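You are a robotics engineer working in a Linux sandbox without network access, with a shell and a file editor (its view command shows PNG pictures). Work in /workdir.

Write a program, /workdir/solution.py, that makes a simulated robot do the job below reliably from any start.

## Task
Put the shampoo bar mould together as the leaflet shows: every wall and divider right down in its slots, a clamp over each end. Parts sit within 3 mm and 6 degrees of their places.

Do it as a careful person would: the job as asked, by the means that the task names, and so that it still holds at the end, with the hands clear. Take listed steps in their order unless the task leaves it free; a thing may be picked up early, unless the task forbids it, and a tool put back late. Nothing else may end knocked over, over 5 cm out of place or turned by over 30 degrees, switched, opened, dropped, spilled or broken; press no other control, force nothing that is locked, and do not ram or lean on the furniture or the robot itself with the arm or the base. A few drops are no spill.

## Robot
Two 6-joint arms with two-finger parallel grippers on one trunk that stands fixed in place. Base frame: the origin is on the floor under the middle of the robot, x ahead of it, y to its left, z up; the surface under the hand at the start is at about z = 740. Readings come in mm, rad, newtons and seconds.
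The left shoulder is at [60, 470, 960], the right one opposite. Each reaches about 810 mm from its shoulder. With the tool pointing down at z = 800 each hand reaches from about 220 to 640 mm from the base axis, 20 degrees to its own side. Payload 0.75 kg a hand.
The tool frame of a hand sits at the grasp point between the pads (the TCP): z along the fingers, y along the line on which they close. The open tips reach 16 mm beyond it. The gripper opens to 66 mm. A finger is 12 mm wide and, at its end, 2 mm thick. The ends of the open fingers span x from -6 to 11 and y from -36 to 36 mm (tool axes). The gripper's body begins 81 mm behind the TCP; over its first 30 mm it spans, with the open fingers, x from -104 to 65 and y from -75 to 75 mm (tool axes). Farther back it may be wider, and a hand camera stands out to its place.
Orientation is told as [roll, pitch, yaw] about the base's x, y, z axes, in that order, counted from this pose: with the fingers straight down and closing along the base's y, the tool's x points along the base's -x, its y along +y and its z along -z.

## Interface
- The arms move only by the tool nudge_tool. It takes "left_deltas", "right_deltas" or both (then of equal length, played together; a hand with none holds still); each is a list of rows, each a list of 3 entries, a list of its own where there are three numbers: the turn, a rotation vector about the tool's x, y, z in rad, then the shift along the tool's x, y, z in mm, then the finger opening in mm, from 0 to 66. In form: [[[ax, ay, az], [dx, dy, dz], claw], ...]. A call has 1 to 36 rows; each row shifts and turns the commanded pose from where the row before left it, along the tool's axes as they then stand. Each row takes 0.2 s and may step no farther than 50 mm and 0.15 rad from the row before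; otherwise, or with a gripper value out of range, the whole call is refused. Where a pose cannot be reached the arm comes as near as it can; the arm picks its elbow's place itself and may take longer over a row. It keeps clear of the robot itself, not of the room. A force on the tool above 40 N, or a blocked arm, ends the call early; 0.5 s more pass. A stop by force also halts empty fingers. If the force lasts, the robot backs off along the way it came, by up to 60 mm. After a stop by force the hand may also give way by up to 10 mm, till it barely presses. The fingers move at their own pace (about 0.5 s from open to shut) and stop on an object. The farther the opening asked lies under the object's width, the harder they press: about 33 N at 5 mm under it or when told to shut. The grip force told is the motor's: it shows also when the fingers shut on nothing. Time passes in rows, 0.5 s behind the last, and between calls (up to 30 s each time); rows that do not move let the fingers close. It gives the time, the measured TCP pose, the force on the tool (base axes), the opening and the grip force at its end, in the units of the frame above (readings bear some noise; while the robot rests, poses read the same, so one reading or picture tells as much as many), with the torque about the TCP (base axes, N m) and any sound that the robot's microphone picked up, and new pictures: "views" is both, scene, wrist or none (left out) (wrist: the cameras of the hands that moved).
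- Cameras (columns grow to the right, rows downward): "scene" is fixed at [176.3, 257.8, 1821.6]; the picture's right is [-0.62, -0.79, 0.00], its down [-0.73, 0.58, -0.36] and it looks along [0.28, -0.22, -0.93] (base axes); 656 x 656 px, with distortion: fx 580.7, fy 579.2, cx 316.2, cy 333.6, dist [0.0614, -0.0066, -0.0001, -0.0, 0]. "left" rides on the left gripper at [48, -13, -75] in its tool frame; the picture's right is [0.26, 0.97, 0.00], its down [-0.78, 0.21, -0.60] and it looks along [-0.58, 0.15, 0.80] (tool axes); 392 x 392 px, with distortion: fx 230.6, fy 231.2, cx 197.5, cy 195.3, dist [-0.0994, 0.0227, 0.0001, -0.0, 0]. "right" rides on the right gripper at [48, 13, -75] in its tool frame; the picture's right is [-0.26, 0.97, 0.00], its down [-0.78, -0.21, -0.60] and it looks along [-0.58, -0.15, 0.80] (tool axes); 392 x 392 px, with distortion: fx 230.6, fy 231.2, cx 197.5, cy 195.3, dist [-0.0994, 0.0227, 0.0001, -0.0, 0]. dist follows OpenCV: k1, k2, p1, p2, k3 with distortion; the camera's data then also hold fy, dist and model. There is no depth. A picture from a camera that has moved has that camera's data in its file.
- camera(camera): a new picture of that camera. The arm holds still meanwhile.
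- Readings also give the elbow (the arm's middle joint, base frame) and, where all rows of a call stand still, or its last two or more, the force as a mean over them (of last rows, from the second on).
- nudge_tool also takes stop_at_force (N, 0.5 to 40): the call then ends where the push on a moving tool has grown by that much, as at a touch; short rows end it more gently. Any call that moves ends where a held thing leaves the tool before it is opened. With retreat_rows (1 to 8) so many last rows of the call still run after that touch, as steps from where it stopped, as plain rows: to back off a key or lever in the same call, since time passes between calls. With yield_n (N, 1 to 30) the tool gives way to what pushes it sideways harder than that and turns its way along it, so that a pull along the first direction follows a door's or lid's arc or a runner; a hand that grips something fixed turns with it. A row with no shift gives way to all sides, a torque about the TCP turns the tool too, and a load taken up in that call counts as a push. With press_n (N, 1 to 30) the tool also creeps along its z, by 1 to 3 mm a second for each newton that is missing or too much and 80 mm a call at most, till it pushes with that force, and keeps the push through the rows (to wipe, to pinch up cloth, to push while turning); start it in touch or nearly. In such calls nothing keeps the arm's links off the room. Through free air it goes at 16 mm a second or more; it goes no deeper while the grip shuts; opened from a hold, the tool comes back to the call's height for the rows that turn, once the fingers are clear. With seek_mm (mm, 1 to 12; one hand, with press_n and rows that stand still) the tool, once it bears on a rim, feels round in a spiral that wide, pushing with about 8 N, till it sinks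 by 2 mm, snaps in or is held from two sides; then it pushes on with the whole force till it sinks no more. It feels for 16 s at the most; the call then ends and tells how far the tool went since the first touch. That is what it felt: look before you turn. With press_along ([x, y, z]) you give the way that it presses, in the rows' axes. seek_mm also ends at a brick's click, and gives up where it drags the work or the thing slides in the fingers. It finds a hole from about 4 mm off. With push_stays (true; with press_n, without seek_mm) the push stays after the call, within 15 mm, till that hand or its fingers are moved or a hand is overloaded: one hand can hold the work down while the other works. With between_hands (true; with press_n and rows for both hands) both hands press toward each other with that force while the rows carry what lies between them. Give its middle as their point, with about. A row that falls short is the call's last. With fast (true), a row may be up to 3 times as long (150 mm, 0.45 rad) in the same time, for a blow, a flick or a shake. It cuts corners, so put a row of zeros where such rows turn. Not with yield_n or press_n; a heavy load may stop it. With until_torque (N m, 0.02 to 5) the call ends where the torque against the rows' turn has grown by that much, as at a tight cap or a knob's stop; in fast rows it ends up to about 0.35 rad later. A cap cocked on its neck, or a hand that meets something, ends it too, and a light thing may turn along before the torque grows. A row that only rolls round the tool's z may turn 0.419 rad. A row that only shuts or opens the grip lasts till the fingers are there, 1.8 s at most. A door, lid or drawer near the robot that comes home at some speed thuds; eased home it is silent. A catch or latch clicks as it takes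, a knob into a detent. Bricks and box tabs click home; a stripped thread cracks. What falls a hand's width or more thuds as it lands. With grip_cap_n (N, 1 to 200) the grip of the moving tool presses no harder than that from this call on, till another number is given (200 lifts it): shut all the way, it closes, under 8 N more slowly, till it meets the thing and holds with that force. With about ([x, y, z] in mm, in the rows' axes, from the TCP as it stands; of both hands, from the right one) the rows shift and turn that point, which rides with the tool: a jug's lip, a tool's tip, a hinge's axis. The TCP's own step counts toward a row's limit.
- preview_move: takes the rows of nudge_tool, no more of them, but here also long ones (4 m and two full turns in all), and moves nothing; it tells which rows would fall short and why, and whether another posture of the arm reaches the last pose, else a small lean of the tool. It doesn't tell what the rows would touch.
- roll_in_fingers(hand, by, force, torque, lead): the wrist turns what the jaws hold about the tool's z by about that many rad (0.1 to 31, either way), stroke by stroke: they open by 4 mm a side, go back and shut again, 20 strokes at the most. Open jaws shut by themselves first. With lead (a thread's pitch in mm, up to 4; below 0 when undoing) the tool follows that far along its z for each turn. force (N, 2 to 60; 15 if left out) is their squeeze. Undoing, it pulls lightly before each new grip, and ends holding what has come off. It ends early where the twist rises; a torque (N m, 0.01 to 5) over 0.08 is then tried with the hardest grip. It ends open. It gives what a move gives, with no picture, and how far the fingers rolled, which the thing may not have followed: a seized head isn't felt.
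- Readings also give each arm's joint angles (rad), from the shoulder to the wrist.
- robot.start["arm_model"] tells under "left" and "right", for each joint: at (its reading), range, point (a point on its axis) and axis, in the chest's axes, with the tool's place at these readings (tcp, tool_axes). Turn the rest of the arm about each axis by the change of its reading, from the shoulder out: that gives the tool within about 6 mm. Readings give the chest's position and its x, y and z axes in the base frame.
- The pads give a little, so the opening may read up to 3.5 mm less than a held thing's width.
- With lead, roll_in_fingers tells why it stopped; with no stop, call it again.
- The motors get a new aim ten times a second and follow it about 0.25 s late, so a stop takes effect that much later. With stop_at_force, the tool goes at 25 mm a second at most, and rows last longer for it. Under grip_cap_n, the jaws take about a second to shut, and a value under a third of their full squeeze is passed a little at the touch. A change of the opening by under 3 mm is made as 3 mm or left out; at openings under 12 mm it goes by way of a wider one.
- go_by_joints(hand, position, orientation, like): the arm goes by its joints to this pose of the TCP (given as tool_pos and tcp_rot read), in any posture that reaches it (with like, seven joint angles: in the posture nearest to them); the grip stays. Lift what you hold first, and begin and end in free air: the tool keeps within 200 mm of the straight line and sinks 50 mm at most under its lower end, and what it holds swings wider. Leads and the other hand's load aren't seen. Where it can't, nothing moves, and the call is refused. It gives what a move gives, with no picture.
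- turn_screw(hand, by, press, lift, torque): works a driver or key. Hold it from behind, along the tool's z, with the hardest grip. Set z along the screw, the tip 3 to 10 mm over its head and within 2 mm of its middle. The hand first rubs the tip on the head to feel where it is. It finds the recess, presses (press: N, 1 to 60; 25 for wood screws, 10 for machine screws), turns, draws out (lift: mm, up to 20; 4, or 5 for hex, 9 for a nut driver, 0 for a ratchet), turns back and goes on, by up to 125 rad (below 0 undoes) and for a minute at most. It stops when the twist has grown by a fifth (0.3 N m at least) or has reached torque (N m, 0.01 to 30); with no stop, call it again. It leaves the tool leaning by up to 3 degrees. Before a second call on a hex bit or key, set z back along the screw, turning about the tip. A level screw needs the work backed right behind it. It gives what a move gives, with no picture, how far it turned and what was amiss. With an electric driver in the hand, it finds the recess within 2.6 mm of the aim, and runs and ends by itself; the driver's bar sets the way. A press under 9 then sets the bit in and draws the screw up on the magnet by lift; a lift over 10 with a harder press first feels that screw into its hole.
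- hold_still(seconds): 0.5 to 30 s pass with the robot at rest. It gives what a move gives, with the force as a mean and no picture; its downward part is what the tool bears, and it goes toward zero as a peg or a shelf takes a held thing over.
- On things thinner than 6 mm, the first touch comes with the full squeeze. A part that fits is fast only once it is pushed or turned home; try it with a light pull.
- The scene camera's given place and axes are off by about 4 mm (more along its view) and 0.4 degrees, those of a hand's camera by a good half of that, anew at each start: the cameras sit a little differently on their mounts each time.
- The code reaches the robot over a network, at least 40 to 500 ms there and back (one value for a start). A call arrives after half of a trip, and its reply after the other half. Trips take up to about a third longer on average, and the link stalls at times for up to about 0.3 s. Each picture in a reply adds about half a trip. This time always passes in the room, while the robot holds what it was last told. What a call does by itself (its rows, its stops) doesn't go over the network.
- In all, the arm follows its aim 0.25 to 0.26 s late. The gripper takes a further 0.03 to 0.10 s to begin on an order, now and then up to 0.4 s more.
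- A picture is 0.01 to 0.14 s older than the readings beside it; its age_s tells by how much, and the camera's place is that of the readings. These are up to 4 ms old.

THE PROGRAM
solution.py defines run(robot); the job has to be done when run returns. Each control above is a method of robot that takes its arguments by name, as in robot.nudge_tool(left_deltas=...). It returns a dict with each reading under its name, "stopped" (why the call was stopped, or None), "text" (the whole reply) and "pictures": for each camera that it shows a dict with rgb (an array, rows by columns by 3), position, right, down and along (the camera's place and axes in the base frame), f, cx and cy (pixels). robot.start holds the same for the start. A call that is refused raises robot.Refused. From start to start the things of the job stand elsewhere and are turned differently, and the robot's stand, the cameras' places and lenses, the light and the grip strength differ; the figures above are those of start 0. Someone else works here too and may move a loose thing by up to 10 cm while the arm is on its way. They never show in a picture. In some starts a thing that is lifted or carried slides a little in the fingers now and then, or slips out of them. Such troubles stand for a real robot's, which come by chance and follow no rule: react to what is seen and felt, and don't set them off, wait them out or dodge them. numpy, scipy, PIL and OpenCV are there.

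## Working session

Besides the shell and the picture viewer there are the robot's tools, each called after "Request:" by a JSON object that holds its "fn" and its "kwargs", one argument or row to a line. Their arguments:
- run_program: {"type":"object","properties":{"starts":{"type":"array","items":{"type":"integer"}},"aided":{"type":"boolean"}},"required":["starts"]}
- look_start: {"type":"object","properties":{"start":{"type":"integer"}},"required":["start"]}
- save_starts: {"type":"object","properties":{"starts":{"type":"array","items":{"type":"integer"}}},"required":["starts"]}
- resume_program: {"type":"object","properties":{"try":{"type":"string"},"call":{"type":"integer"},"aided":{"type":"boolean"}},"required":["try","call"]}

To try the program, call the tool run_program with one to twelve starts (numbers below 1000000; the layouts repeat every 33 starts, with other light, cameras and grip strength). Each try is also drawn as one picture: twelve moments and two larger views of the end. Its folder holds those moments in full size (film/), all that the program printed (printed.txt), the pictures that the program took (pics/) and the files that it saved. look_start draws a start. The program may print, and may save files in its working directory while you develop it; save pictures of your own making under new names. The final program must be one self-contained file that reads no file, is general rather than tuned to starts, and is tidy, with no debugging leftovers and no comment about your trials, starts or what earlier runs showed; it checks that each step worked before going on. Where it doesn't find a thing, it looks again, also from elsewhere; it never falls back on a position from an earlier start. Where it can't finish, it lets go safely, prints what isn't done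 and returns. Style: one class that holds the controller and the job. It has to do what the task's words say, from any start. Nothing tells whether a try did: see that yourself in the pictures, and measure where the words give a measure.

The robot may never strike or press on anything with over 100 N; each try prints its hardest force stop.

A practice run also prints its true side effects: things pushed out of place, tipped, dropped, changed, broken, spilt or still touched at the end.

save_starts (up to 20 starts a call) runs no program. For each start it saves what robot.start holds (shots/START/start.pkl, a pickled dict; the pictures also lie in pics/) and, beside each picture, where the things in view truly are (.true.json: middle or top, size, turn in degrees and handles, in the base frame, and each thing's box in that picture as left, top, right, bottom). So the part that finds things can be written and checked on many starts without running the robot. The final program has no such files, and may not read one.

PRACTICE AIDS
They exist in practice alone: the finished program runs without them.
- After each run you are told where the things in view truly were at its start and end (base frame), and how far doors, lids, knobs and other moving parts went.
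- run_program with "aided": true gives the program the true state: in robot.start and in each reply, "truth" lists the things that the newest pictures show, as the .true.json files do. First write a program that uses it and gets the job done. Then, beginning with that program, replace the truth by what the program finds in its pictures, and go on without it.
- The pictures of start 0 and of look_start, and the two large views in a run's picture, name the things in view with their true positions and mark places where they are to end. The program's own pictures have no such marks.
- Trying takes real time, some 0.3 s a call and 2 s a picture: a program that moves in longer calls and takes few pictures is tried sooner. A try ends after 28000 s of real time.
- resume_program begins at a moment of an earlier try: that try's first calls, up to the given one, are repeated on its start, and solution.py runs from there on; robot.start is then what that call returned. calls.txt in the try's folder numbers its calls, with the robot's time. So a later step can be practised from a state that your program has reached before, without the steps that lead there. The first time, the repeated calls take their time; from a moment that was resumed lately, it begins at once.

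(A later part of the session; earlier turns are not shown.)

```bash
cd /workdir && cat src/f_find.py
```

```text
    # ------------------------------------------------------------ looking

    def picture(self, name):
        """A new view from a camera, with the robot masked out."""
        self.reading = {**self.reading, **self.robot.camera(camera=name)}
        picture = self.reading['pictures'][name]
        if name in HANDS:
            arm, opening = self.arms[name], self.reading[name + '_width']
            arm.tool.local, arm.tool.shape = self.pose(name), gripper(opening)
            return make_view(picture, arm.camera, name, opening)
        view = make_view(picture, body(None, camera_pose(picture)))
        for *middle, radius in np.vstack([arm_balls(hand, self.pose(hand)) for hand in HANDS]):
            cv2.circle(view.mask, pixels(view, middle).round().astype(int).tolist(), int(radius / pixel_size(view, middle)), 1, -1)
        return view

    def bodies(self):
        """The things whose places are known."""
        return [b for b in (self.base, *self.boards.values(), *self.parts) if root(b).found]

    def tools(self):
        return [arm.tool for arm in self.arms.values()]

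    def group(self, thing):
        return [thing] + [p for p in self.parts if p.parent is thing]

    def clarity(self, thing):
        """The share of a thing's edges that the last fit has found."""
        group = self.group(thing)
        return sum(b.hits for b in group) / (sum(b.seen for b in group) + 5)

    def freedom(self, b):
        """The twists by which a body may be off its supposed pose."""
        if b.parent is None:
            return level_freedom(b, b.doubt, 0.012 * b.doubt, 0.5 * (b.shape is CLAMP.shape))
        if b.parent is self.base:
            sunk = b.doubt * (b.home is None)
            return footed_freedom(b.kind, (0.6, 0.3 + 0.2 * sunk, sunk, 0.015, 0.008 * sunk, 0.003))
        if b.parent.shape is PARTS_BOARD:
            return footed_freedom(b.kind, (1.5, 0.7, 0, 0.3 / b.kind.thick, 0, 0.006))
        return np.diag([2 * b.doubt, 1.0, 2 * b.doubt, 0.008, 0.025 * b.doubt, 0.008])

    def tool_doubt(self, hand):
        """How far a tool may be off its supposed pose, by how near to it earlier pictures were taken."""
        arm = self.arms[hand]
        ways = [pose_distance(T, arm.tool.local) for T, _, _ in arm.sightings] or [1e3]
        return min(7, 0.8 + 0.02 * min(ways) + min(2.5, 0.03 * ways[-1]))

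    def look(self, hands, *things):
        """Fits these hands and all that is near the things to new pictures; tells how clearly the things were seen, if at all."""
        views, middle = [self.picture(hand) for hand in hands], world(things[0])[:3, 3]
        near = [b for b in self.bodies() if any(np.linalg.norm(world(c)[:3, 3] - middle) < 260 for c in self.group(b))]
        for part in near:
            if part.home is not None and part is not things[0]:
                part.local = blend(part.home, part.local, 0.5)
        movers = [self.arms[hand].tool for hand in hands] + near
        doubts = [self.tool_doubt(hand) for hand in hands]
        freedoms = [np.diag(np.repeat([doubt, 0.005 * doubt if self.arms[hand].sightings else 0.06], 3))
                    for hand, doubt in zip(hands, doubts)] + [self.freedom(b) for b in near]
        doubt, before, fits = max(doubts + [1.5 * thing.doubt for thing in things]), [b.local for b in movers], []
        for stretch in (1, 3):
            reaches = (40, 16, 6, 3) if doubt * stretch > 3 else (20, 8, 4, 3) if doubt > 2 else (8, 4, 3)
            free = [(b, S * stretch ** any(rides_on(t, b) for t in (*things, *self.tools()))) for b, S in zip(movers, freedoms)]
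            fit(views, near + self.tools(), free, reaches)
            fits.append((min(map(self.clarity, things)), [b.local for b in movers]))
            for b, T in zip(movers, before):
                b.local = T
            if fits[-1][0] > 0.7:
                break
        clarity, poses = fits[-1] if fits[-1][0] > fits[0][0] + 0.04 else fits[0]
        if clarity < 0.55:
            return 0.0
        for b, T in zip(movers, poses):
            b.local = T
        for thing in things:
            thing.doubt = root(thing).doubt = 0.7
        for hand in hands:
            arm, read = self.arms[hand], self.read_pose(hand)
            arm.shift, arm.turn = arm.tool.local[:3, 3] - read[:3, 3], arm.tool.local[:3, :3] @ read[:3, :3].T
            arm.sightings.append((arm.tool.local, arm.shift, arm.turn))
        return clarity

    def confirm(self, hand, thing):
        """Looks at a thing, which has to be sought anew if it is not where it should be."""
        if not self.look([hand], thing):
            root(thing).found = False
            raise RuntimeError(f'the {thing.name} is not where it was')

    def view_pose(self, hand, target, distance):
        """A pose from which a hand sees the target between its open fingers."""
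        T = flat(0, 0, 0, bearing(hand, frame(target))) @ hold((0, 0, 0), -0.15)
        T = shifted(T, target - apply(T @ self.arms[hand].camera.local, (0, 0.05 * distance, distance)))
        return self.within_reach(hand, shifted(T, (0, 0, max(0, TRAVEL_Z - 20 - T[2, 3]))))

    def watch_pose(self, hand, target, others):
        """A pose from which this hand sees the target past its fingertips, clear of the other hand's poses."""
        camera, options = self.arms[hand].camera.local, []
        theirs = np.vstack([apply(T, HAND_BALLS[:, :3]) for T in others])
        radii = HAND_BALLS[:, 3:] + np.tile(HAND_BALLS[:, 3], len(others))
        for lean, distance in itertools.product((0.3, 0.45, 0.6, 0.75, 0.9), range(190, 380, 10)):
            T = flat(0, 0, 0, bearing(hand, frame(target))) @ hold((0, 0, 0), lean)
            T = shifted(T, target - apply(T @ camera, distance * np.array([0.05 * SIDE[hand], -0.38, 0.92])))
            room = (np.linalg.norm(apply(T, HAND_BALLS[:, :3])[:, None] - theirs, axis=2) - radii).min()
            faults = max(0, 25 - room) + max(0, 862 - T[2, 3]) + 200 * max(0, 0.08 - joint_room(self.joints(hand, T)))
            options.append((distance + 20 * faults + 80 * lean, T))
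        return min(options, key=lambda o: o[0])[1]

    # ------------------------------------------------------------ finding

    def rested(self, thing, T):
        """A pose brought down onto the table; that of a clamp may also come to rest on a board or its block."""
        if thing.shape is not CLAMP.shape:
            return flat(T[0, 3], T[1, 3], TABLE_Z, yaw_of(T))
        lying, s = lies_flat(T), np.linspace(-65, 65, 27)
        T = flat(T[0, 3], T[1, 3], 0, yaw_of(T)) @ frame(r=(np.sign(T[2, 1]) * np.pi / 2 * lying, 0, 0))
        sky = T[:3, 3] + (0, 0, 1e5)
        rays = apply(T, np.outer(s, (1, 0, 0))) - sky
        ground = np.maximum(sky[2] + cast(sky, rays, [b for b in self.boards.values() if b.found])[0] * rays[:, 2], TABLE_Z)
        pitches = np.linspace(-0.25, 0.25, 51)
        heights = (ground + (7 if lying else np.where(np.abs(s) > 62, 23, -4)) + np.outer(pitches, s)).max(1)
        k = np.argmin(heights + np.abs(pitches))
        return frame((T[0, 3], T[1, 3], heights[k]), rot(pitches[k] * np.cross((0, 0, 1), T[:3, 0])) @ T[:3, :3])

    def zone(self, thing):
        """The part of the bench (x0, x1, y0, y1) on which a thing's middle is sought."""
        if thing is self.base:
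            return 260, 720, -220, 260
        return (400 if thing.shape is PARTS_BOARD else 240), 720, *sorted(SIDE[thing.hand] * np.array([60, 580]))

    def clamp_odds(self, view, clamp, knobs):
        """How likely a clamp's knob is at each of these places, by its looks and by the way to the clamp's block."""
        board = self.boards[clamp.hand]
        way = np.linalg.norm((knobs - apply(world(board), (0, -100, 0)))[:, :2], axis=1) * board.found
        return knob_likeness(view, knobs) * np.interp(way, (130, 260), (1, 0.4))

    def guesses(self, view, thing):
        """Rough poses in which a view may show the base, a board or a clamp."""
        group, guesses = self.group(thing), []
        if thing.shape is not CLAMP.shape:
            yaws = WORK_YAW + np.arange(-1.57, 1.57, 0.09) if thing is self.base else np.arange(-2.2, -0.93, 0.07)
            places = raster(self.zone(thing), 9, TABLE_Z)
            places = places[in_sight(unmasked(view), places)]
            if len(places):
                scores, poses = search(view, group, [flat(0, 0, 0, yaw) for yaw in yaws], places, 9)
                guesses = [shifted(poses[k], places[k]) for k in distinct(scores, places, 25, 4)]
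            return guesses
        for roll, z, turn in ((0, 45, np.pi), (np.pi / 2, 10, 2 * np.pi)):
            places = raster(self.zone(thing), 3, TABLE_Z + z)
            odds = self.clamp_odds(view, thing, places)
            poses = [flat(0, 0, 0, yaw) @ frame(r=(roll, 0, 0)) @ frame(-KNOB) for yaw in np.arange(0, turn, 0.07)]
            for spot in distinct(odds, places, 10, 8):
                close = places[spot] + raster((-4, 5, -4, 5), 2, 0)
                scores, best = search(view, group, poses, close, 4)
                guesses.append(shifted(best[scores.argmax()], close[scores.argmax()]))
        return guesses

    def candidates(self, view, thing):
        """The poses in which a view may show a loose thing, with their merits, the best first."""
        group, clamp, before, found = self.group(thing), thing.shape is CLAMP.shape, thing.local, []
        view = NS(**{**vars(view), 'mask': view.mask.copy()})
        for b in self.bodies() if clamp else ():
            points = apply(world(b), b.shape.points)
            points = points[in_sight(unmasked(view), points)]
            if b.shape is not PARTS_BOARD and len(points):
                cv2.fillPoly(view.mask, [cv2.convexHull(pixels(view, points).round().astype(np.int32))], 1)
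        for T in self.guesses(view, thing):
            eye, rest = world(view.camera)[:3, 3], self.rested(thing, T)
            thing.local = shifted(rest, (rest[2, 3] - T[2, 3]) * (T[:3, 3] - eye) / (T[2, 3] - eye[2]) * [1, 1, 0])
            spread = (3, 0.04) if clamp else (8, 0.06)
            fit([view], group, [(thing, level_freedom(thing, *spread, 0.6))], (round(spread[0] * 2 / pixel_size(view, T[:3, 3])), 4, 3))
            merit = sum(b.hits for b in group) / (sum(b.seen for b in group) + 20)
            if clamp:
                merit *= self.clamp_odds(view, thing, apply(thing.local, [KNOB]))[0] ** 0.25
            found.append((merit, self.rested(thing, thing.local)))
        thing.local = before
        return sorted(found, key=lambda f: -f[0])

    def seek(self, thing, scene):
        """Finds a loose thing: in the scene's picture if that shows it well, else from close by, likely places first."""
        clamp, found, visited = thing.shape is CLAMP.shape, self.candidates(scene, thing), []
        hand = next(hand for hand in (thing.hand or 'left', *HANDS) if self.arms[hand].held is None)
        board = self.boards[thing.hand or hand]
        middle = apply(world(board), (0, -140, 0)) if clamp and board.found else raster(self.zone(thing), 20, TABLE_Z).mean(0)
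        targets = [T[:3, 3] for _, T in found[:3]] + sorted(middle + raster((-100, 101, -100, 101), 100, 0),
                                                            key=lambda place: np.linalg.norm(place - middle))
        if clamp:
            found = []
        while not found or found[0][0] < (0.6 if clamp else 0.75):
            targets = [place for place in targets if all(np.linalg.norm(place - seen) > 45 for seen in visited)]
            require(targets, f'the {thing.name} is not to be found')
            visited.append(targets[0])
            self.arms[hand].claw = 66.0
            self.travel(hand, self.view_pose(hand, targets[0], 200 if clamp else 330))
            if board.found:
                self.look([hand], board)
            found = self.candidates(self.picture(hand), thing)
        thing.local, thing.found, thing.doubt = found[0][1], True, 5.0

    def survey(self):
        """Finds what is needed and has no known place."""
        lost = [b for b in (self.base, *self.boards.values(), *self.parts) if b.parent is None and not b.found]
        lost = [b for b in lost if b.shape is not PARTS_BOARD or len(self.group(b)) > 1]
        if lost:
            for hand in HANDS:
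                self.park(hand)
            scene = self.picture('scene')
            for thing in lost:
                self.seek(thing, scene)
```

```bash
cd /workdir && cat src/g_job.py
```

```text
    # ------------------------------------------------------------ making room

    def room_round(self, thing, T):
        """The free space on the bench round a thing, if it stood at T."""
        others = [b for b in self.bodies() if b.parent is None and b is not thing]
        outline = np.vstack([apply(inv(T) @ world(b), b.shape.points[::5]) for b in others] + [np.full(3, 1e3)])
        beyond = np.abs(outline[:, :2]) - thing.shape.boxes[:, 1, :2].max(0)
        return (np.linalg.norm(np.maximum(beyond, 0), axis=1) + np.minimum(beyond.max(1), 0)).min()

    def hand_room(self, T, thing):
        """The free space round a hand's body at T, whose fingers are at a thing."""
        balls, radii = apply(T, HAND_BALLS[2:, :3]), HAND_BALLS[2:, 3]
        points = np.vstack([apply(world(b), b.shape.points[::7]) for b in self.bodies() if b is not thing])
        ground = np.where(balls[:, 0] - radii < DECK_X, DECK_Z, TABLE_Z)
        return (np.minimum(np.linalg.norm(balls[:, None] - points, axis=2).min(1), balls[:, 2] - ground) - radii).min()

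    def free_places(self, hand, thing):
        """The poses on the table near a hand that leave the most room round a thing, each with that room."""
        places = [flat(x, y * SIDE[hand], TABLE_Z, yaw) for x in range(270, 400, 30) for y in range(170, 480, 40)
                  for yaw in np.arange(0, 2 * np.pi, np.pi / 8)]
        return sorted(((self.room_round(thing, T), T) for T in places), key=lambda p: -p[0])[:len(places) // 4]

    def pull(self, hand, thing, grip, width, route):
        """Grips the base or a board, or a part that stands on it, and slides it along a route."""
        arm = self.arms[hand]
        arm.claw = 66.0
        self.travel(hand, self.within_reach(hand, shifted(world(thing) @ grip, (0, 0, 120))))
        self.confirm(hand, thing)
        self.glide(hand, shifted(world(thing) @ grip, (0, 0, 55)), step=15)
        self.confirm(hand, thing)
        rim = width == RIM_WIDTH
        arm.claw = width + (8 if rim else 24)
        self.settle(hand, shifted(world(thing) @ grip, (0, 0, 14)), within=0.9)
        self.slide(hand, (0, 0, -14))
        require(abs(self.set_claw(hand, 0.0) - width + 0.5) < 2.5, f'the {thing.name} is not in the fingers')
        grip, lead = inv(world(thing)) @ self.pose(hand), np.zeros(6)
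        # The arm and the grip give, so the hand leads by as much as the thing is seen to trail.
        for T in route + route[-1:] * 2:
            goal, held = T @ grip, inv(self.pose(hand)) @ world(thing)
            self.glide(hand, frame(goal[:3, 3] + lead[:3], rot(lead[3:]) @ goal[:3, :3]), step=6, free=False)
            thing.local, thing.doubt = self.rested(thing, self.pose(hand) @ held), 5.0
            self.confirm(hand, thing)
            miss = np.r_[(goal - world(thing) @ grip)[:2, 3], 0, 0, 0, wrap(yaw_of(T) - yaw_of(world(thing)))]
            lead = np.clip(lead + 0.7 * miss, *np.outer((-1, 1), (35, 35, 0, 0, 0, 0.35 if rim else 0.1)))
        self.glide(hand, blend(self.pose(hand), world(thing) @ grip, 0.7), free=False)
        self.set_claw(hand, width + (7 if rim else 14))
        self.lift(hand, 50)
        arm.claw, thing.doubt = 66.0, 5.0
        self.lift(hand, 70, step=20)
        self.confirm(hand, thing)

    def draw_board_near(self, hand):
        """Pulls a board toward the robot, if parts on it are beyond the arm's reach."""
        board, start = self.boards[hand], world(self.boards[hand])
        parts, toward = self.group(board)[1:], (shoulder(hand) - start[:3, 3]) * [1, 0.3, 0]
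        for way in range(0, 160, 10):
            board.local = goal = shifted(start, way * toward / np.linalg.norm(toward))
            most = MOST_TILT * (0.6 if way else 1)
            if all(any(self.tilt_to_take(hand, p, grip) <= most for grip, _ in self.grips(p.kind)[::-1]) for p in parts):
                break
        board.local = start
        if way:
            grips = [(p.home @ flat(0, 0, 0, flip) @ hold((offset * (p.kind.length / 2 - 12), 0, 20 - p.kind.height / 2), lean), p)
                     for p in parts for flip in (0, np.pi) for offset in (-1, 0, 1) for lean in (0, 0.2, 0.4)]
            grip, part = min(grips, key=lambda g: 0.02 * abs(apply(g[0], (0, 0, FINGER_TIP))[0]) + 0.01 * g[0][1, 3]
                             + max(strain(self.joints(hand, T @ g[0])) for T in (start, goal)))
            self.pull(hand, board, grip, part.kind.thick, [blend(start, goal, k / 3) for k in (1, 2, 3)])
            for clamp in self.parts:
                clamp.found = clamp.found and not (clamp.parent is None and clamp.hand == hand)
            self.survey()

    def base_route(self, goal):
        """Poses that take the base to the goal with the most room to spare."""
        start = world(self.base)
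        turn, routes = wrap(yaw_of(goal) - yaw_of(start)), []
        for early, aside, part in itertools.product((0, 0.25, 0.5, 0.75), (-30, -15, 0, 15, 30), (0, 0.3, 0.7, 1)):
            x, y = (start[:2, 3] * (1 - early) + goal[:2, 3] * early) + (0, aside)
            middle = flat(x, y, TABLE_Z, yaw_of(start) + part * turn)
            route = [blend(A, B, k / 4) for A, B in ((start, middle), (middle, goal)) for k in range(1, 5)]
            room = min(15, *[self.room_round(self.base, T) for T in route])
            routes.append((room - 0.05 * (pose_distance(start, middle) + pose_distance(middle, goal)), route))
        return max(routes, key=lambda r: r[0])[1]

    def draw_base_near(self):
        """Slides the base, by a rim or by a side wall that stands in it, to where both arms work well."""
        base, walls = self.base, [p for p in self.group(self.base)[1:] if p.kind is SIDE_WALL]
        x, y = base.local[:2, 3]
        if 310 < x < 410 and -60 < y < 100 and abs(wrap(yaw_of(base.local) - WORK_YAW)) < 0.22:
            return
        places = [flat(x, y, TABLE_Z, WORK_YAW + yaw) for x in (360, 375, 390) for y in range(-40, 90, 10) for yaw in (-0.05, 0.05)]
        goal = min(places, key=lambda T: 0.25 * T[0, 3] + 0.15 * abs(T[1, 3]) - min(self.room_round(base, T), 35))
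        handles = [(p.local[1, 3], 52, SIDE_WALL.thick) for p in walls] or [(s * RIM_AT, 17, RIM_WIDTH) for s in (-1, 1)]
        options = [(abs(lean - 0.2) + 0.006 * offset + 0.3 * (hand == 'right'), hand, width,
                    frame((0, y, 0), (0, 0, np.pi * (hand == 'right'))) @ hold((-offset, 0, z), lean))
                   for hand in HANDS if self.arms[hand].held is None for y, z, width in handles
                   for offset in (0, 40, 80) for lean in (0.1, 0.2, 0.3, 0.45, 0.6)]
        _, hand, width, grip = min(options, key=lambda o: o[0] + max(strain(self.joints(o[1], T @ o[3])) for T in (base.local, goal)))
        self.park(OTHER[hand])
        self.pull(hand, base, grip, width, self.base_route(goal))

    # ------------------------------------------------------------ taking a part

    @staticmethod
    def grips(kind):
        """The tool's poses on a part, each with a cost."""
        return [(flat(0, 0, 0, flip) @ hold((-offset, 0, kind.height / 2 - kind.grip), lean),
                 1.2 * abs(lean - 0.3) + 0.008 * abs(offset - 10) + 0.5 * (lean < 0))
                for flip in (0, np.pi) for lean in np.radians(range(-24, 37, 6)) for offset in kind.offsets]

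    def tilted(self, hand, part, tilt):
        """A part's pose when it is tilted on its lower edge toward the arm's shoulder."""
        T = upright(part)
        return T @ turned(part.kind.foot, (tilt * np.sign(T[:3, 1] @ (T[:3, 3] - shoulder(hand))), 0, 0))

    def tilt_to_take(self, hand, part, grip):
        """How far a part has to tilt in its holder for the arm to reach this grip on it."""
        for tilt in np.linspace(0, 0.27, 16):
            q = self.joints(hand, self.tilted(hand, part, tilt) @ grip)
            if abs(q[5]) > 2.8:
                break
            if joint_room(q) > 0:
                return tilt
        return np.inf

    def plan(self, hand, part, seats):
        """The easiest way to take a part from where it stands to one of these poses on the base."""
        kind, options = part.kind, []
        for grip, cost in self.grips(kind):
            strains = [max(strain(self.joints(hand, shifted(world(self.base) @ seat @ grip, (0, 0, z)))) for z in (0, kind.depth + 15))
                       for seat in seats]
            tilt = self.tilt_to_take(hand, part, grip) if min(strains) < 50 else np.inf
            if tilt < np.inf:
                options.append(NS(cost=cost + min(strains) + 14 * tilt + 200 * max(0, tilt - 0.12), grip=grip, tilt=tilt,
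                                  seat=seats[np.argmin(strains)], near_end=np.sign(grip[0, 0])))
        return min(options, key=lambda o: o.cost, default=NS(cost=np.inf))

    def hover(self, hand, goal, height=65):
        """Goes to where the camera sees the whole of what is to be gripped at the goal."""
        self.arms[hand].claw = 66.0
        self.travel(hand, self.within_reach(hand, shifted(goal, (0, 0, height) + 35 * goal[:3, 0] * [1, 1, 0])))

    def grasp(self, hand, part, goal, opening, supposed):
        """Closes the fingers at the goal on a part, which they bring into the supposed pose, and lifts it."""
        arm, rise = self.arms[hand], 32 + part.kind.depth * (part.parent is self.base)
        arm.claw = min(66.0, opening)
        self.glide(hand, goal @ frame((0, 0, -32)), step=12)
        self.settle(hand, goal, goal[:3, 2], within=1.2, tries=3)
        self.set_claw(hand, 0.0)
        require(self.grips_well(hand, part), f'the {part.name} is not in the fingers')
        missed = untwist(inv(goal) @ self.pose(hand)) * [1, 0, 1, 0, 1, 0]
        self.lift(hand, rise, step=6)
        require(self.grips_well(hand, part), f'the {part.name} has slipped out of the fingers')
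        part.parent, part.local, part.home, arm.held = arm.tool, inv(goal @ twist(missed)) @ supposed, None, part

    def grips_well(self, hand, part):
        return max(1.2, part.kind.thick - 4.5) < self.reading[hand + '_width'] < part.kind.thick + 2.5

    def pick(self, hand, part, seats):
        """Takes a part, while the other hand goes to watch the place for it."""
        kind, plan = part.kind, None
        for _ in range(4):
            last, plan = plan, self.plan(hand, part, seats)
            require(plan.cost < np.inf, f'the {part.name} is out of reach')
            taken = self.tilted(hand, part, plan.tilt)
            if last and pose_distance(taken @ plan.grip, self.pose(hand)) < 150:
                break
            self.hover(hand, taken @ plan.grip)
            self.post_watcher(OTHER[hand], part, plan)
            self.confirm(hand, part)
        lean = abs(untwist(inv(taken) @ world(part))[3])
        opening = kind.thick + (14 if part.parent is self.base else 22 + 2 * kind.height * lean)
        self.arms[hand].plan = plan
        self.grasp(hand, part, taken @ plan.grip, opening, taken)

    def post_watcher(self, hand, part, plan):
        seat = world(self.base) @ plan.seat
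        watch = self.watch_pose(hand, apply(seat, part.kind.foot + (0, 0, part.kind.depth)),
                                [shifted(seat @ plan.grip, (0, 0, z)) for z in (0, 45, 90)])
        if pose_distance(watch, self.pose(hand)) > 25:
            self.arms[hand].claw = 66.0
            self.travel(hand, watch)
            self.confirm(hand, self.base)

    def stand_up(self, hand, clamp):
        """Takes a lying clamp by its knob and stands it on the table; one that is hemmed in is first laid in the open."""
        def cost(T):
            return strain(self.joints(hand, T)) + 0.3 * max(0, 12 - self.hand_room(T, clamp))

        self.arms[hand].claw = 66.0
        self.travel(hand, self.view_pose(hand, world(clamp)[:3, 3], 170))
        self.confirm(hand, clamp)
        up, options = np.sign(world(clamp)[2, 1]), []
        for side, lean in ((1, 0.87), (-1, 0.65), (1, 0), (-1, 0)):
            tips = frame((0, up * (6 * np.sin(lean) - 6), 9.7 + 6 * np.cos(lean)), np.array([(0, 0, -side), (-side * up, 0, 0), (0, up, 0)]).T)
            options.append((tips @ hold((0, 0, 0), side * lean), lean))
        grip, lean = min(options, key=lambda o: cost(world(clamp) @ o[0]) + 1.5 * (o[1] == 0))
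        rest = frame((0, 0, 23)) if lean else frame((0, 0, 7), (up * np.pi / 2, 0, 0))
        _, place = min(((cost(T @ rest @ grip) - 0.01 * min(room, 70), T) for room, T in self.free_places(hand, clamp)), key=lambda o: o[0])
        self.travel(hand, self.within_reach(hand, shifted(world(clamp) @ grip @ frame((0, 0, -45)), (0, 0, 25))))
        self.confirm(hand, clamp)
        self.grasp(hand, clamp, world(clamp) @ grip, 40, world(clamp))
        self.put_down(hand, place @ rest)
        self.travel(hand, self.view_pose(hand, world(clamp)[:3, 3], 170))
        self.confirm(hand, clamp)

    def put_down(self, hand, goal):
        """Lowers the held part onto the table until it bears, and lets it go."""
        arm = self.arms[hand]
        part = arm.held
        self.travel(hand, shifted(goal @ inv(part.local), (0, 0, 14)))
        for _ in range(8):
            height = self.pose(hand)[2, 3]
            self.slide(hand, (0, 0, -4))
            if height - self.pose(hand)[2, 3] < 1.5 and world(part)[2, 3] < goal[2, 3] + 8:
                break
        self.set_claw(hand, 40.0)
        attach(part, None)
        part.local, part.found, part.doubt, arm.held = self.rested(part, part.local), True, 5.0, None
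        self.glide(hand, shifted(self.pose(hand) @ frame((0, 0, -20)), (0, 0, 25)), free=False)

    # ------------------------------------------------------------ putting a part in

    def watch(self, hand, part, doubt):
        """Looks with both hands at a held part and at the base."""
        part.doubt = doubt
        require(self.grips_well(hand, part), f'the {part.name} has slipped out of the fingers')
        if not self.look([OTHER[hand], hand], part, self.base):
            self.confirm(OTHER[hand], self.base)
            raise RuntimeError(f'the {part.name} is not seen in the fingers')

    def aim(self, part, seat):
        """The seat in the room, shifted and turned as the walls that take the part's ends stand."""
        mouths, moves = apply(seat, part.kind.corners + (0, 0, part.kind.depth - 3)), np.zeros((2, 3))
        for wall in self.group(self.base)[1:]:
            if wall.home is not None and wall.kind.thick > 5:
                near = inside(wall.shape.boxes + [[-7], [7]], apply(inv(wall.home), mouths))
                moves[near] = (apply(wall.local @ inv(wall.home), mouths) - mouths)[near] @ seat[:3, :3]
        return world(self.base) @ seat @ flat(*moves.mean(0)[:2], 0, (moves[1, 1] - moves[0, 1]) / part.kind.length)

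    def misses(self, part, seat):
        """How far a part's two lower corners are from their places, along it, across it and up."""
        return apply(inv(world(self.base) @ seat) @ world(part), part.kind.corners) - part.kind.corners

    def entry(self, part, plan, rise, dither=(0, 0)):
        """The tool's pose with the part's first corner rise mm above the slots, on the slanted way into them."""
        kind, end = part.kind, plan.near_end
        lead = kind.leads[0] - rise * (kind.leads[1] - kind.leads[0]) / STAGGER
        tilt = turned(kind.foot + (end * kind.length / 2, 0, 0), (0, end * STAGGER / kind.length, 0))
        return self.aim(part, plan.seat) @ frame((end * lead + dither[0], dither[1], kind.depth + rise)) @ tilt @ inv(part.local)

    def enter(self, hand, part, plan, dither):
        """Leads a held part's lower corners into their slots one after the other, and tells whether both are in."""
        self.settle(hand, self.entry(part, plan, 10, dither), within=1.2, tries=2)
        self.watch(hand, part, 0.4)
        way = (self.entry(part, plan, -STAGGER) - self.entry(part, plan, 4))[:3, 3]
        self.settle(hand, self.entry(part, plan, 4, dither), way / 10, apply(part.local, part.kind.corners))
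        self.slide(hand, way, (0, 0, -5))
        self.watch(hand, part, 1.0)
        misses = self.misses(part, plan.seat)
        return misses[:, 2].max() < part.kind.depth - 2 and np.abs(misses[:, :2]).max() < 4

    def lower(self, hand, part, plan):
        """Lets a held part down its slots, moving it about where it catches."""
        wiggles, wiggle, height = iter(WIGGLES), (0, 0), self.misses(part, plan.seat)[:, 2].mean()
        while wiggle:
            before, goal = height, max(height - 13, -3)
            self.glide(hand, self.aim(part, plan.seat) @ frame((*wiggle, goal)) @ inv(part.local), step=4, free=False)
            height = min(before, self.misses(part, plan.seat)[:, 2].mean())
            if height < 1.5:
                break
            wiggle = next(wiggles, None) if before - height < 0.4 * (before - goal) else (0, 0)

    def sits_well(self, part, seat):
        misses = self.misses(part, seat)
        return np.abs(misses).max() < 2.7 and misses[:, 2].mean() < 2 and np.linalg.norm(untwist(inv(seat) @ part.local)[3:]) < 0.09

    def insert(self, hand, part):
        """Puts the held part into its place, lets go, and checks that it sits right down."""
        arm = self.arms[hand]
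        plan = arm.plan
        self.post_watcher(OTHER[hand], part, plan)
        over = self.entry(part, plan, 10)
        self.travel(hand, shifted(over, (0, 0, max(15, TRAVEL_Z - 20 - over[2, 3]))))
        self.watch(hand, part, 2.0)
        for dither in DITHERS:
            if self.enter(hand, part, plan, dither):
                break
            self.lift(hand, 26)
        else:
            raise RuntimeError(f'the {part.name} does not go into its slots')
        self.lower(hand, part, plan)
        self.set_claw(hand, part.kind.thick + 14)
        attach(part, self.base)
        arm.held = None
        self.lift(hand, 35)
        self.check_seat(hand, part, plan.seat)

    def check_seat(self, hand, part, seat):
        """Looks whether a part that has been let go sits right down. It may have dropped into its place on its own."""
        sights = []
        for T in (part.local, seat):
            part.local, part.doubt = T, 3.0
            sights.append((self.look([OTHER[hand], hand], part, self.base), part.local))
            if sights[-1][0] > 0.7:
                break
        clarity, part.local = max(sights, key=lambda s: s[0])
        require(clarity and self.sits_well(part, seat), f'the {part.name} does not sit right down')
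        part.local, part.home = seat @ twist(untwist(inv(seat) @ part.local) * [1, 1, 0, 1, 0, 1]), seat

    # ------------------------------------------------------------ the job

    def fitted(self, part):
        return part.parent is self.base and part.home is not None

    def choose(self, hand, kind, seats):
        """The part to fit next: one that is under way, else the one that leaves the easiest work."""
        waiting = [p for p in self.parts if p.kind is kind and p.hand == hand and not self.fitted(p)]
        begun = [p for p in waiting if p.parent is self.base or p is self.arms[hand].held]
        if begun or len(waiting) == 1:
            return (begun or waiting)[0]
        last = [s for _, k, s in STEPS if k is kind][-1]
        costs = [self.plan(hand, p, seats).cost + (self.plan(hand, waiting[p is waiting[0]], last).cost if len(waiting) == 2 else 0)
                 for p in waiting]
        return waiting[np.argmin(costs)]

    def fit_part(self, hand, kind, seats):
        self.survey()
        if self.arms[hand].held is None:
            for side in HANDS:
                self.draw_board_near(side)
        self.draw_base_near()
        part = self.choose(hand, kind, seats)
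        while self.arms[hand].held is None and lies_flat(world(part)):
            self.stand_up(hand, part)
        if self.arms[hand].held is None:
            self.pick(hand, part, seats)
        self.insert(hand, part)

    def draw_back(self, hand):
        """Frees a hand after a setback and raises it, with its part if it still has one."""
        arm = self.arms[hand]
        if arm.held is not None and not self.grips_well(hand, arm.held):
            arm.held.parent, arm.held.found, arm.held = None, False, None
        if arm.held is None and arm.claw == 0:
            self.set_claw(hand, self.reading[hand + '_width'] + 10)
        self.lift(hand, max(0, TRAVEL_Z - self.pose(hand)[2, 3]))

    def persist(self, step, *arguments):
        """Tries a step until it has worked, and gives the last setback if it never does."""
        for _ in range(TRIES):
            try:
                return step(*arguments)
            except (RuntimeError, self.robot.Refused) as setback:
                complaint = str(setback)
                for hand in HANDS:
                    self.draw_back(hand)
        return complaint

    def build(self):
        for number, step in enumerate(STEPS):
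            complaint = self.persist(self.fit_part, *step)
            if complaint:
                print(f'Not done, as {complaint}:', ', '.join(kind.name for _, kind, _ in STEPS[number:]))
                break
        for hand in HANDS:
            self.persist(self.park, hand)


def run(robot):
    MouldBuilder(robot).build()
```

```bash
cd /workdir && cat src/z_dev.py sm.py replay.py sub.py build.py
```

```text
# ======== dev only
import time, pickle, traceback, builtins
LOG = [None]
def print(*a, **k): builtins.print(*a, file=LOG[0], flush=True, **k)
np.set_printoptions(precision=1, suppress=True, linewidth=200)
def F(v, n=1): return '[' + ' '.join('%.*f' % (n, x) for x in np.ravel(v)) + ']'
NAMES = {id(SIDE_WALL): 'side', id(END_WALL): 'end', id(LONG_DIVIDER): 'long', id(SHORT_DIVIDER): 'short', id(CLAMP): 'clamp'}
def name_of(b):
    return NAMES[id(b.kind)] if hasattr(b, 'kind') else 'base' if b.shape is BASE else 'board' if b.shape is PARTS_BOARD else 'tool'
def draw(view, bodies, text='', sc=1.5):
    im = cv2.resize(view.picture['rgb'][..., ::-1], None, fx=sc, fy=sc, interpolation=cv2.INTER_CUBIC)
    e = visible_edges(view, bodies)
    if len(e.X) > 2:
        o, s = match_edges(view, e, 3)
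        for u, h in zip((e.uv + .5) * sc - .5, ((np.abs(o) < 1.3) & (s > .15)).any(1)):
            im[int(round(u[1])), int(round(u[0]))] = (0, 255, 0) if h else (0, 0, 255)
    cv2.putText(im, text, (4, 14), 0, 0.45, (0, 255, 255), 1)
    return im

TRUE_NAMES = dict(side='mould side', end='mould end', long='long divider', short='short divider', clamp='mould clamp')
import io
def shared():
    d = dict(BASE=BASE, PARTS_BOARD=PARTS_BOARD)
    for n in ('SIDE_WALL', 'END_WALL', 'LONG_DIVIDER', 'SHORT_DIVIDER', 'CLAMP'):
        d[n] = globals()[n]; d[n + '.shape'] = globals()[n].shape
    return d
def dumps(x):
    ids = {id(v): n for n, v in shared().items()}
    f = io.BytesIO(); p = pickle.Pickler(f); p.persistent_id = lambda o: ids.get(id(o))
    p.dump(x); return f.getvalue()
def loads(b):
    p = pickle.Unpickler(io.BytesIO(b)); p.persistent_load = lambda n: shared()[n]
    return p.load()

class Dev(MouldBuilder):
    shot = 0
    taken = {}
    truths = []
    def send(self, hand, commands):
        ok = super().send(hand, commands)
        if not ok: print('  !! stop', hand, self.reading['stopped'], [l for l in self.reading['text'].split('\n') if 'reach' in l or 'stop' in l.lower()], F(self.pose(hand)[:3, 3]))
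        if 'thud' in self.reading['text']: print('  !! thud', self.reading['time_s'])
        return ok
    def picture(self, name):
        view = super().picture(name)
        self.taken[name] = view.picture
        self.truths = self.truths + list(self.reading.get('truth') or [])
        return view
    def true_miss(self, focus):
        """estimated minus true place of the focus, relative to what it is measured against, in the focus's axes"""
        def find(b, names):
            c = [t for t in self.truths if t['name'] == names]
            return min(c, key=lambda t: np.linalg.norm(np.array(t['centre']) - world(b)[:3, 3]), default=None)
        if not hasattr(focus, 'kind'):
            t = find(focus, 'mould base' if focus is self.base else 'parts board')
            return '' if t is None else 'abs ' + F(world(focus)[:2, 3] - t['centre'][:2]) + ' yaw %.0f true %.0f' % (np.degrees(yaw_of(world(focus))), t['yaw'])
        t = find(focus, TRUE_NAMES[name_of(focus)])
        if t is None: return ''
        d = world(focus)[:3, 3] - t['centre']
        if any(focus.parent is x for x in self.tools()) or focus.parent is self.base:
            tb = find(self.base, 'mould base')
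            if tb is not None:
                return 'rel ' + F(world(focus)[:3, :3].T @ (d - (world(self.base)[:3, 3] + (0, 0, 12) - tb['centre'])))
        return 'abs ' + F(d) + ' dyaw %.0f tilt %.0f' % (np.degrees(wrap(yaw_of(world(focus)) - np.radians(t['yaw']), np.pi)), t.get('tilt', 0))
    def snapshot(self, *args):
        self.shot += 1
        return dumps(({n: v for n, v in self.__dict__.items() if n not in ('robot', 'taken', 'reading', 'truths')}, *args))
    def save(self, state, taken):
        if type(self.robot).__name__ != 'Fake':
            pickle.dump((state, {n: v for n, v in self.reading.items() if n != 'pictures'}, {n: {**p, 'rgb': cv2.imencode('.png', p['rgb'])[1]} for n, p in taken.items()}, self.truths), open('look_%03d.pkl' % self.shot, 'wb'))
    def look(self, hands, *things):
        t = time.process_time()
        before = {h: self.pose(h) for h in hands}
        state = self.snapshot(hands, things)
        self.taken, self.truths, self.views = {}, [], []
        for b in self.bodies(): b.seen = b.hits = 0
        result = super().look(hands, *things)
        self.save(state, self.taken)
        print('    L%d%s %s %.2f %s' % (self.shot, '' if result else ' FAIL', name_of(things[0]), result, self.true_miss(things[0])), '#',
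              ' '.join('%s%s %d/%d' % ('*' * (b is things[0]), name_of(b), b.hits, b.seen) for b in self.bodies() if b.seen), '%.1fs' % (time.process_time() - t),
              *['%s jump %s %s q %s' % (h, F((self.pose(h) - before[h])[:3, 3]), F(np.degrees(rotvec(self.pose(h)[:3, :3] @ before[h][:3, :3].T))), F(inverse(h, self.read_pose(h)), 2)) for h in hands])
        return result
    def candidates(self, view, thing):
        name = [n for n, p in self.taken.items() if p is view.picture] or ['scene']
        self.save(self.snapshot(name, [thing]), {name[0]: view.picture})
        found = super().candidates(view, thing)
        before = thing.local
        if found: thing.local = found[0][1]
        print('    C%d %s %s %s %s' % (self.shot, name[0], name_of(thing), F([f[0] for f in found[:1] + [g for g in found if pose_distance(g[1], found[0][1]) > 25][:1]], 2), self.true_miss(thing)), 'lying' * int(lies_flat(thing.local)))
        thing.local = before
        return found
    def note(self, tag, hand, part, plan):
        d = self.misses(part, plan.seat)[::-int(plan.near_end)] * [plan.near_end, 1, 1]
        print('  %-8s near %s far %s F %s' % (tag, F(d[0]), F(d[1]), F(self.reading[hand + '_contact_force'], 0)), '# slip', F(untwist(plan.grip @ part.local) * [1, 1, 1, 57, 57, 57]))
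    def enter(self, hand, part, plan, dither):
        ok = super().enter(hand, part, plan, dither)
        self.note('in' if ok else '!! NOT IN', hand, part, plan)
        return ok
    def lower(self, hand, part, plan):
        t = self.reading['time_s']
        super().lower(hand, part, plan)
        self.note('down %.0fs' % (self.reading['time_s'] - t), hand, part, plan)
    def sits_well(self, part, seat):
        ok = super().sits_well(part, seat)
        print('  sits' if ok else '  !! sits not', F(self.misses(part, seat)))
        return ok
    def pick(self, hand, part, seats):
        print('== pick', hand, name_of(part), F(world(part)[:3, 3], 0), 't', self.reading['time_s'])
        super().pick(hand, part, seats)
        plan = self.arms[hand].plan
        print('  plan cost %.2f tilt %.0f lean %.0f tips %s w %.1f # q %s' % (plan.cost, np.degrees(plan.tilt), np.degrees(np.arcsin(plan.grip[2, 0])), F(apply(plan.grip, (0, 0, 16)), 0), self.reading[hand + '_width'], F(self.joints(hand, world(self.base) @ plan.seat @ plan.grip), 2)))
    def pull(self, hand, thing, grip, width, route):
        print('== pull', hand, name_of(thing), F(world(thing)[:2, 3]), '%.0f' % np.degrees(yaw_of(world(thing))), '->', F(route[-1][:2, 3]), '%.0f' % np.degrees(yaw_of(route[-1])), 'room', F([self.room_round(thing, T) for T in route], 0))
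        super().pull(hand, thing, grip, width, route)
        print('   now', F(world(thing)[:2, 3]), '%.0f' % np.degrees(yaw_of(world(thing))))
    def stand_up(self, hand, clamp):
        print('== stand up', hand)
        super().stand_up(hand, clamp)
    def fit_part(self, *a):
        try:
            return super().fit_part(*a)
        except Exception as e:
            print('  !! SETBACK', repr(e), 't', self.reading['time_s'])
            if not isinstance(e, RuntimeError): print(traceback.format_exc())
            raise

def run(robot):
    LOG[0] = open('log.txt', 'w')
    m = Dev(robot)
    m.build()
    print('== end t', m.reading['time_s'], 'fitted', sum(map(m.fitted, m.parts)))
import sys,glob,re
# sm.py run start [-v | -q]: view of a log (-q: only trouble and steps; -v: all)
for f in sorted(glob.glob('runs/%03d_start%s/log.txt'%(int(sys.argv[1]),sys.argv[2].replace('all','*')))):
    print('#####',f)
    for l in open(f):
        l=l.rstrip()
        if '-v' not in sys.argv: l=l.split(' #')[0]
        if '-q' in sys.argv and not re.search(r'!!|FAIL|== end|Not done|== stand|== pull \w+ board|Error',l): continue
        print(l[:400 if '-v' in sys.argv else 170])
"""replay saved looks offline: python replay.py run:start n1 n2 ... -> v/m.png"""
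import sys, pickle, glob, cv2, numpy as np
import core
from core import *
class Fake:
    def __init__(s, pics, truth): s.pics, s.truth = pics, truth
    def camera(s, camera):
        p = s.pics[camera]
        return {'pictures': {camera: {**p, 'rgb': cv2.imdecode(p['rgb'], 1)}}, 'truth': s.truth}
def load(run, n):
    if ':' in run: run = rundir(run)
    state, reading, pics, truth = pickle.load(open('%s/look_%03d.pkl' % (run, n), 'rb'))
    d, hands, things = loads(state)
    m = Dev.__new__(Dev); m.__dict__.update(d); m.reading = reading; m.robot = Fake(pics, truth); m.shot = n - 1; m.taken = {}
    for b in m.boards.values(): b.shape = board_shape(b.hand) if 'board_shape' in globals() else b.shape
    return m, hands, things
def grid(ims, cols):
    while len(ims) % cols: ims.append(np.zeros_like(ims[0]))
    return np.vstack([np.hstack(ims[i:i + cols]) for i in range(0, len(ims), cols)])
def rundir(a): return 'runs/%03d_start%s' % (int(a.split(':')[0]), a.split(':')[1])
def crop(v, near, focus, text, size=400, edges=True, margin=14):
    P = pixels(v, apply(world(focus), focus.shape.points)); n = v.mask.shape[0]
    P = P[(P > 0).all(1) & (P < n).all(1)]
    c, r = ((P.min(0) + P.max(0)) / 2, max(np.ptp(P, axis=0).max() / 2 + margin, 30)) if len(P) and margin else (np.full(2, n / 2), n / 2)
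    sc = size / (2 * r)
    M = np.array([[sc, 0, size / 2 - sc * c[0]], [0, sc, size / 2 - sc * c[1]]])
    im = cv2.warpAffine(v.picture['rgb'][..., ::-1].copy(), M, (size, size), flags=cv2.INTER_CUBIC)
    e = visible_edges(v, near)
    if edges and len(e.X) > 2:
        o, s = match_edges(v, e, 3)
        for u, h in zip(e.uv * sc + M[:, 2], ((np.abs(o) < 1.3) & (s > .15)).any(1)):
            im[int(round(u[1])):int(round(u[1])) + 2, int(round(u[0])):int(round(u[0])) + 2] = (0, 255, 0) if h else (0, 0, 255)
    cv2.putText(im, text, (4, 14), 0, 0.45, (0, 255, 255), 1)
    return im
if __name__ == '__main__':
    # tokens: run:start ; n[l|r][z = zoom on the focus][p = plain, no edges][c = candidates]
    ims = []
    for a in sys.argv[1:]:
        if ':' in a: run = a; continue
        m, hands, things = load(run, int(a.rstrip('lrzpc')))
        if 'c' in a:
            f = m.candidates(m.picture(hands[0]), things[0]); things[0].local, things[0].found = f[0][1], True
        elif hands != ['scene']: m.look(hands, *things)
        for h in hands:
            if ('l' in a or 'r' in a) and h[0] not in a: continue
            ims.append(crop(m.picture(h), m.bodies() + m.tools(), things[0], a, edges='p' not in a, margin=14 * ('z' in a)))
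    cv2.imwrite('v/m.png', grid(ims, min(3, len(ims))))
def sub(f,*pairs):
    f='/workdir/src/'+f+'.py'
    s=open(f).read()
    for a,b in zip(pairs[::2],pairs[1::2]):
        assert a in s,(f,a)
        s=s.replace(a,b)
    open(f,'w').write(s)
def cut(f,a,b,new):
    f='/workdir/src/'+f+'.py'
    s=open(f).read(); i=s.index(a); j=s.index(b,i+1) if b else len(s)
    open(f,'w').write(s[:i]+new+s[j:])
import sys,glob
files=sorted(glob.glob('/workdir/src/[a-y]_*.py'))
s=''.join(open(f).read() for f in files)
open('/workdir/core.py','w').write(s+open('/workdir/src/z_dev.py').read())
open('/workdir/solution.py','w').write(s if 'final' in sys.argv else s+open('/workdir/src/z_dev.py').read())
```

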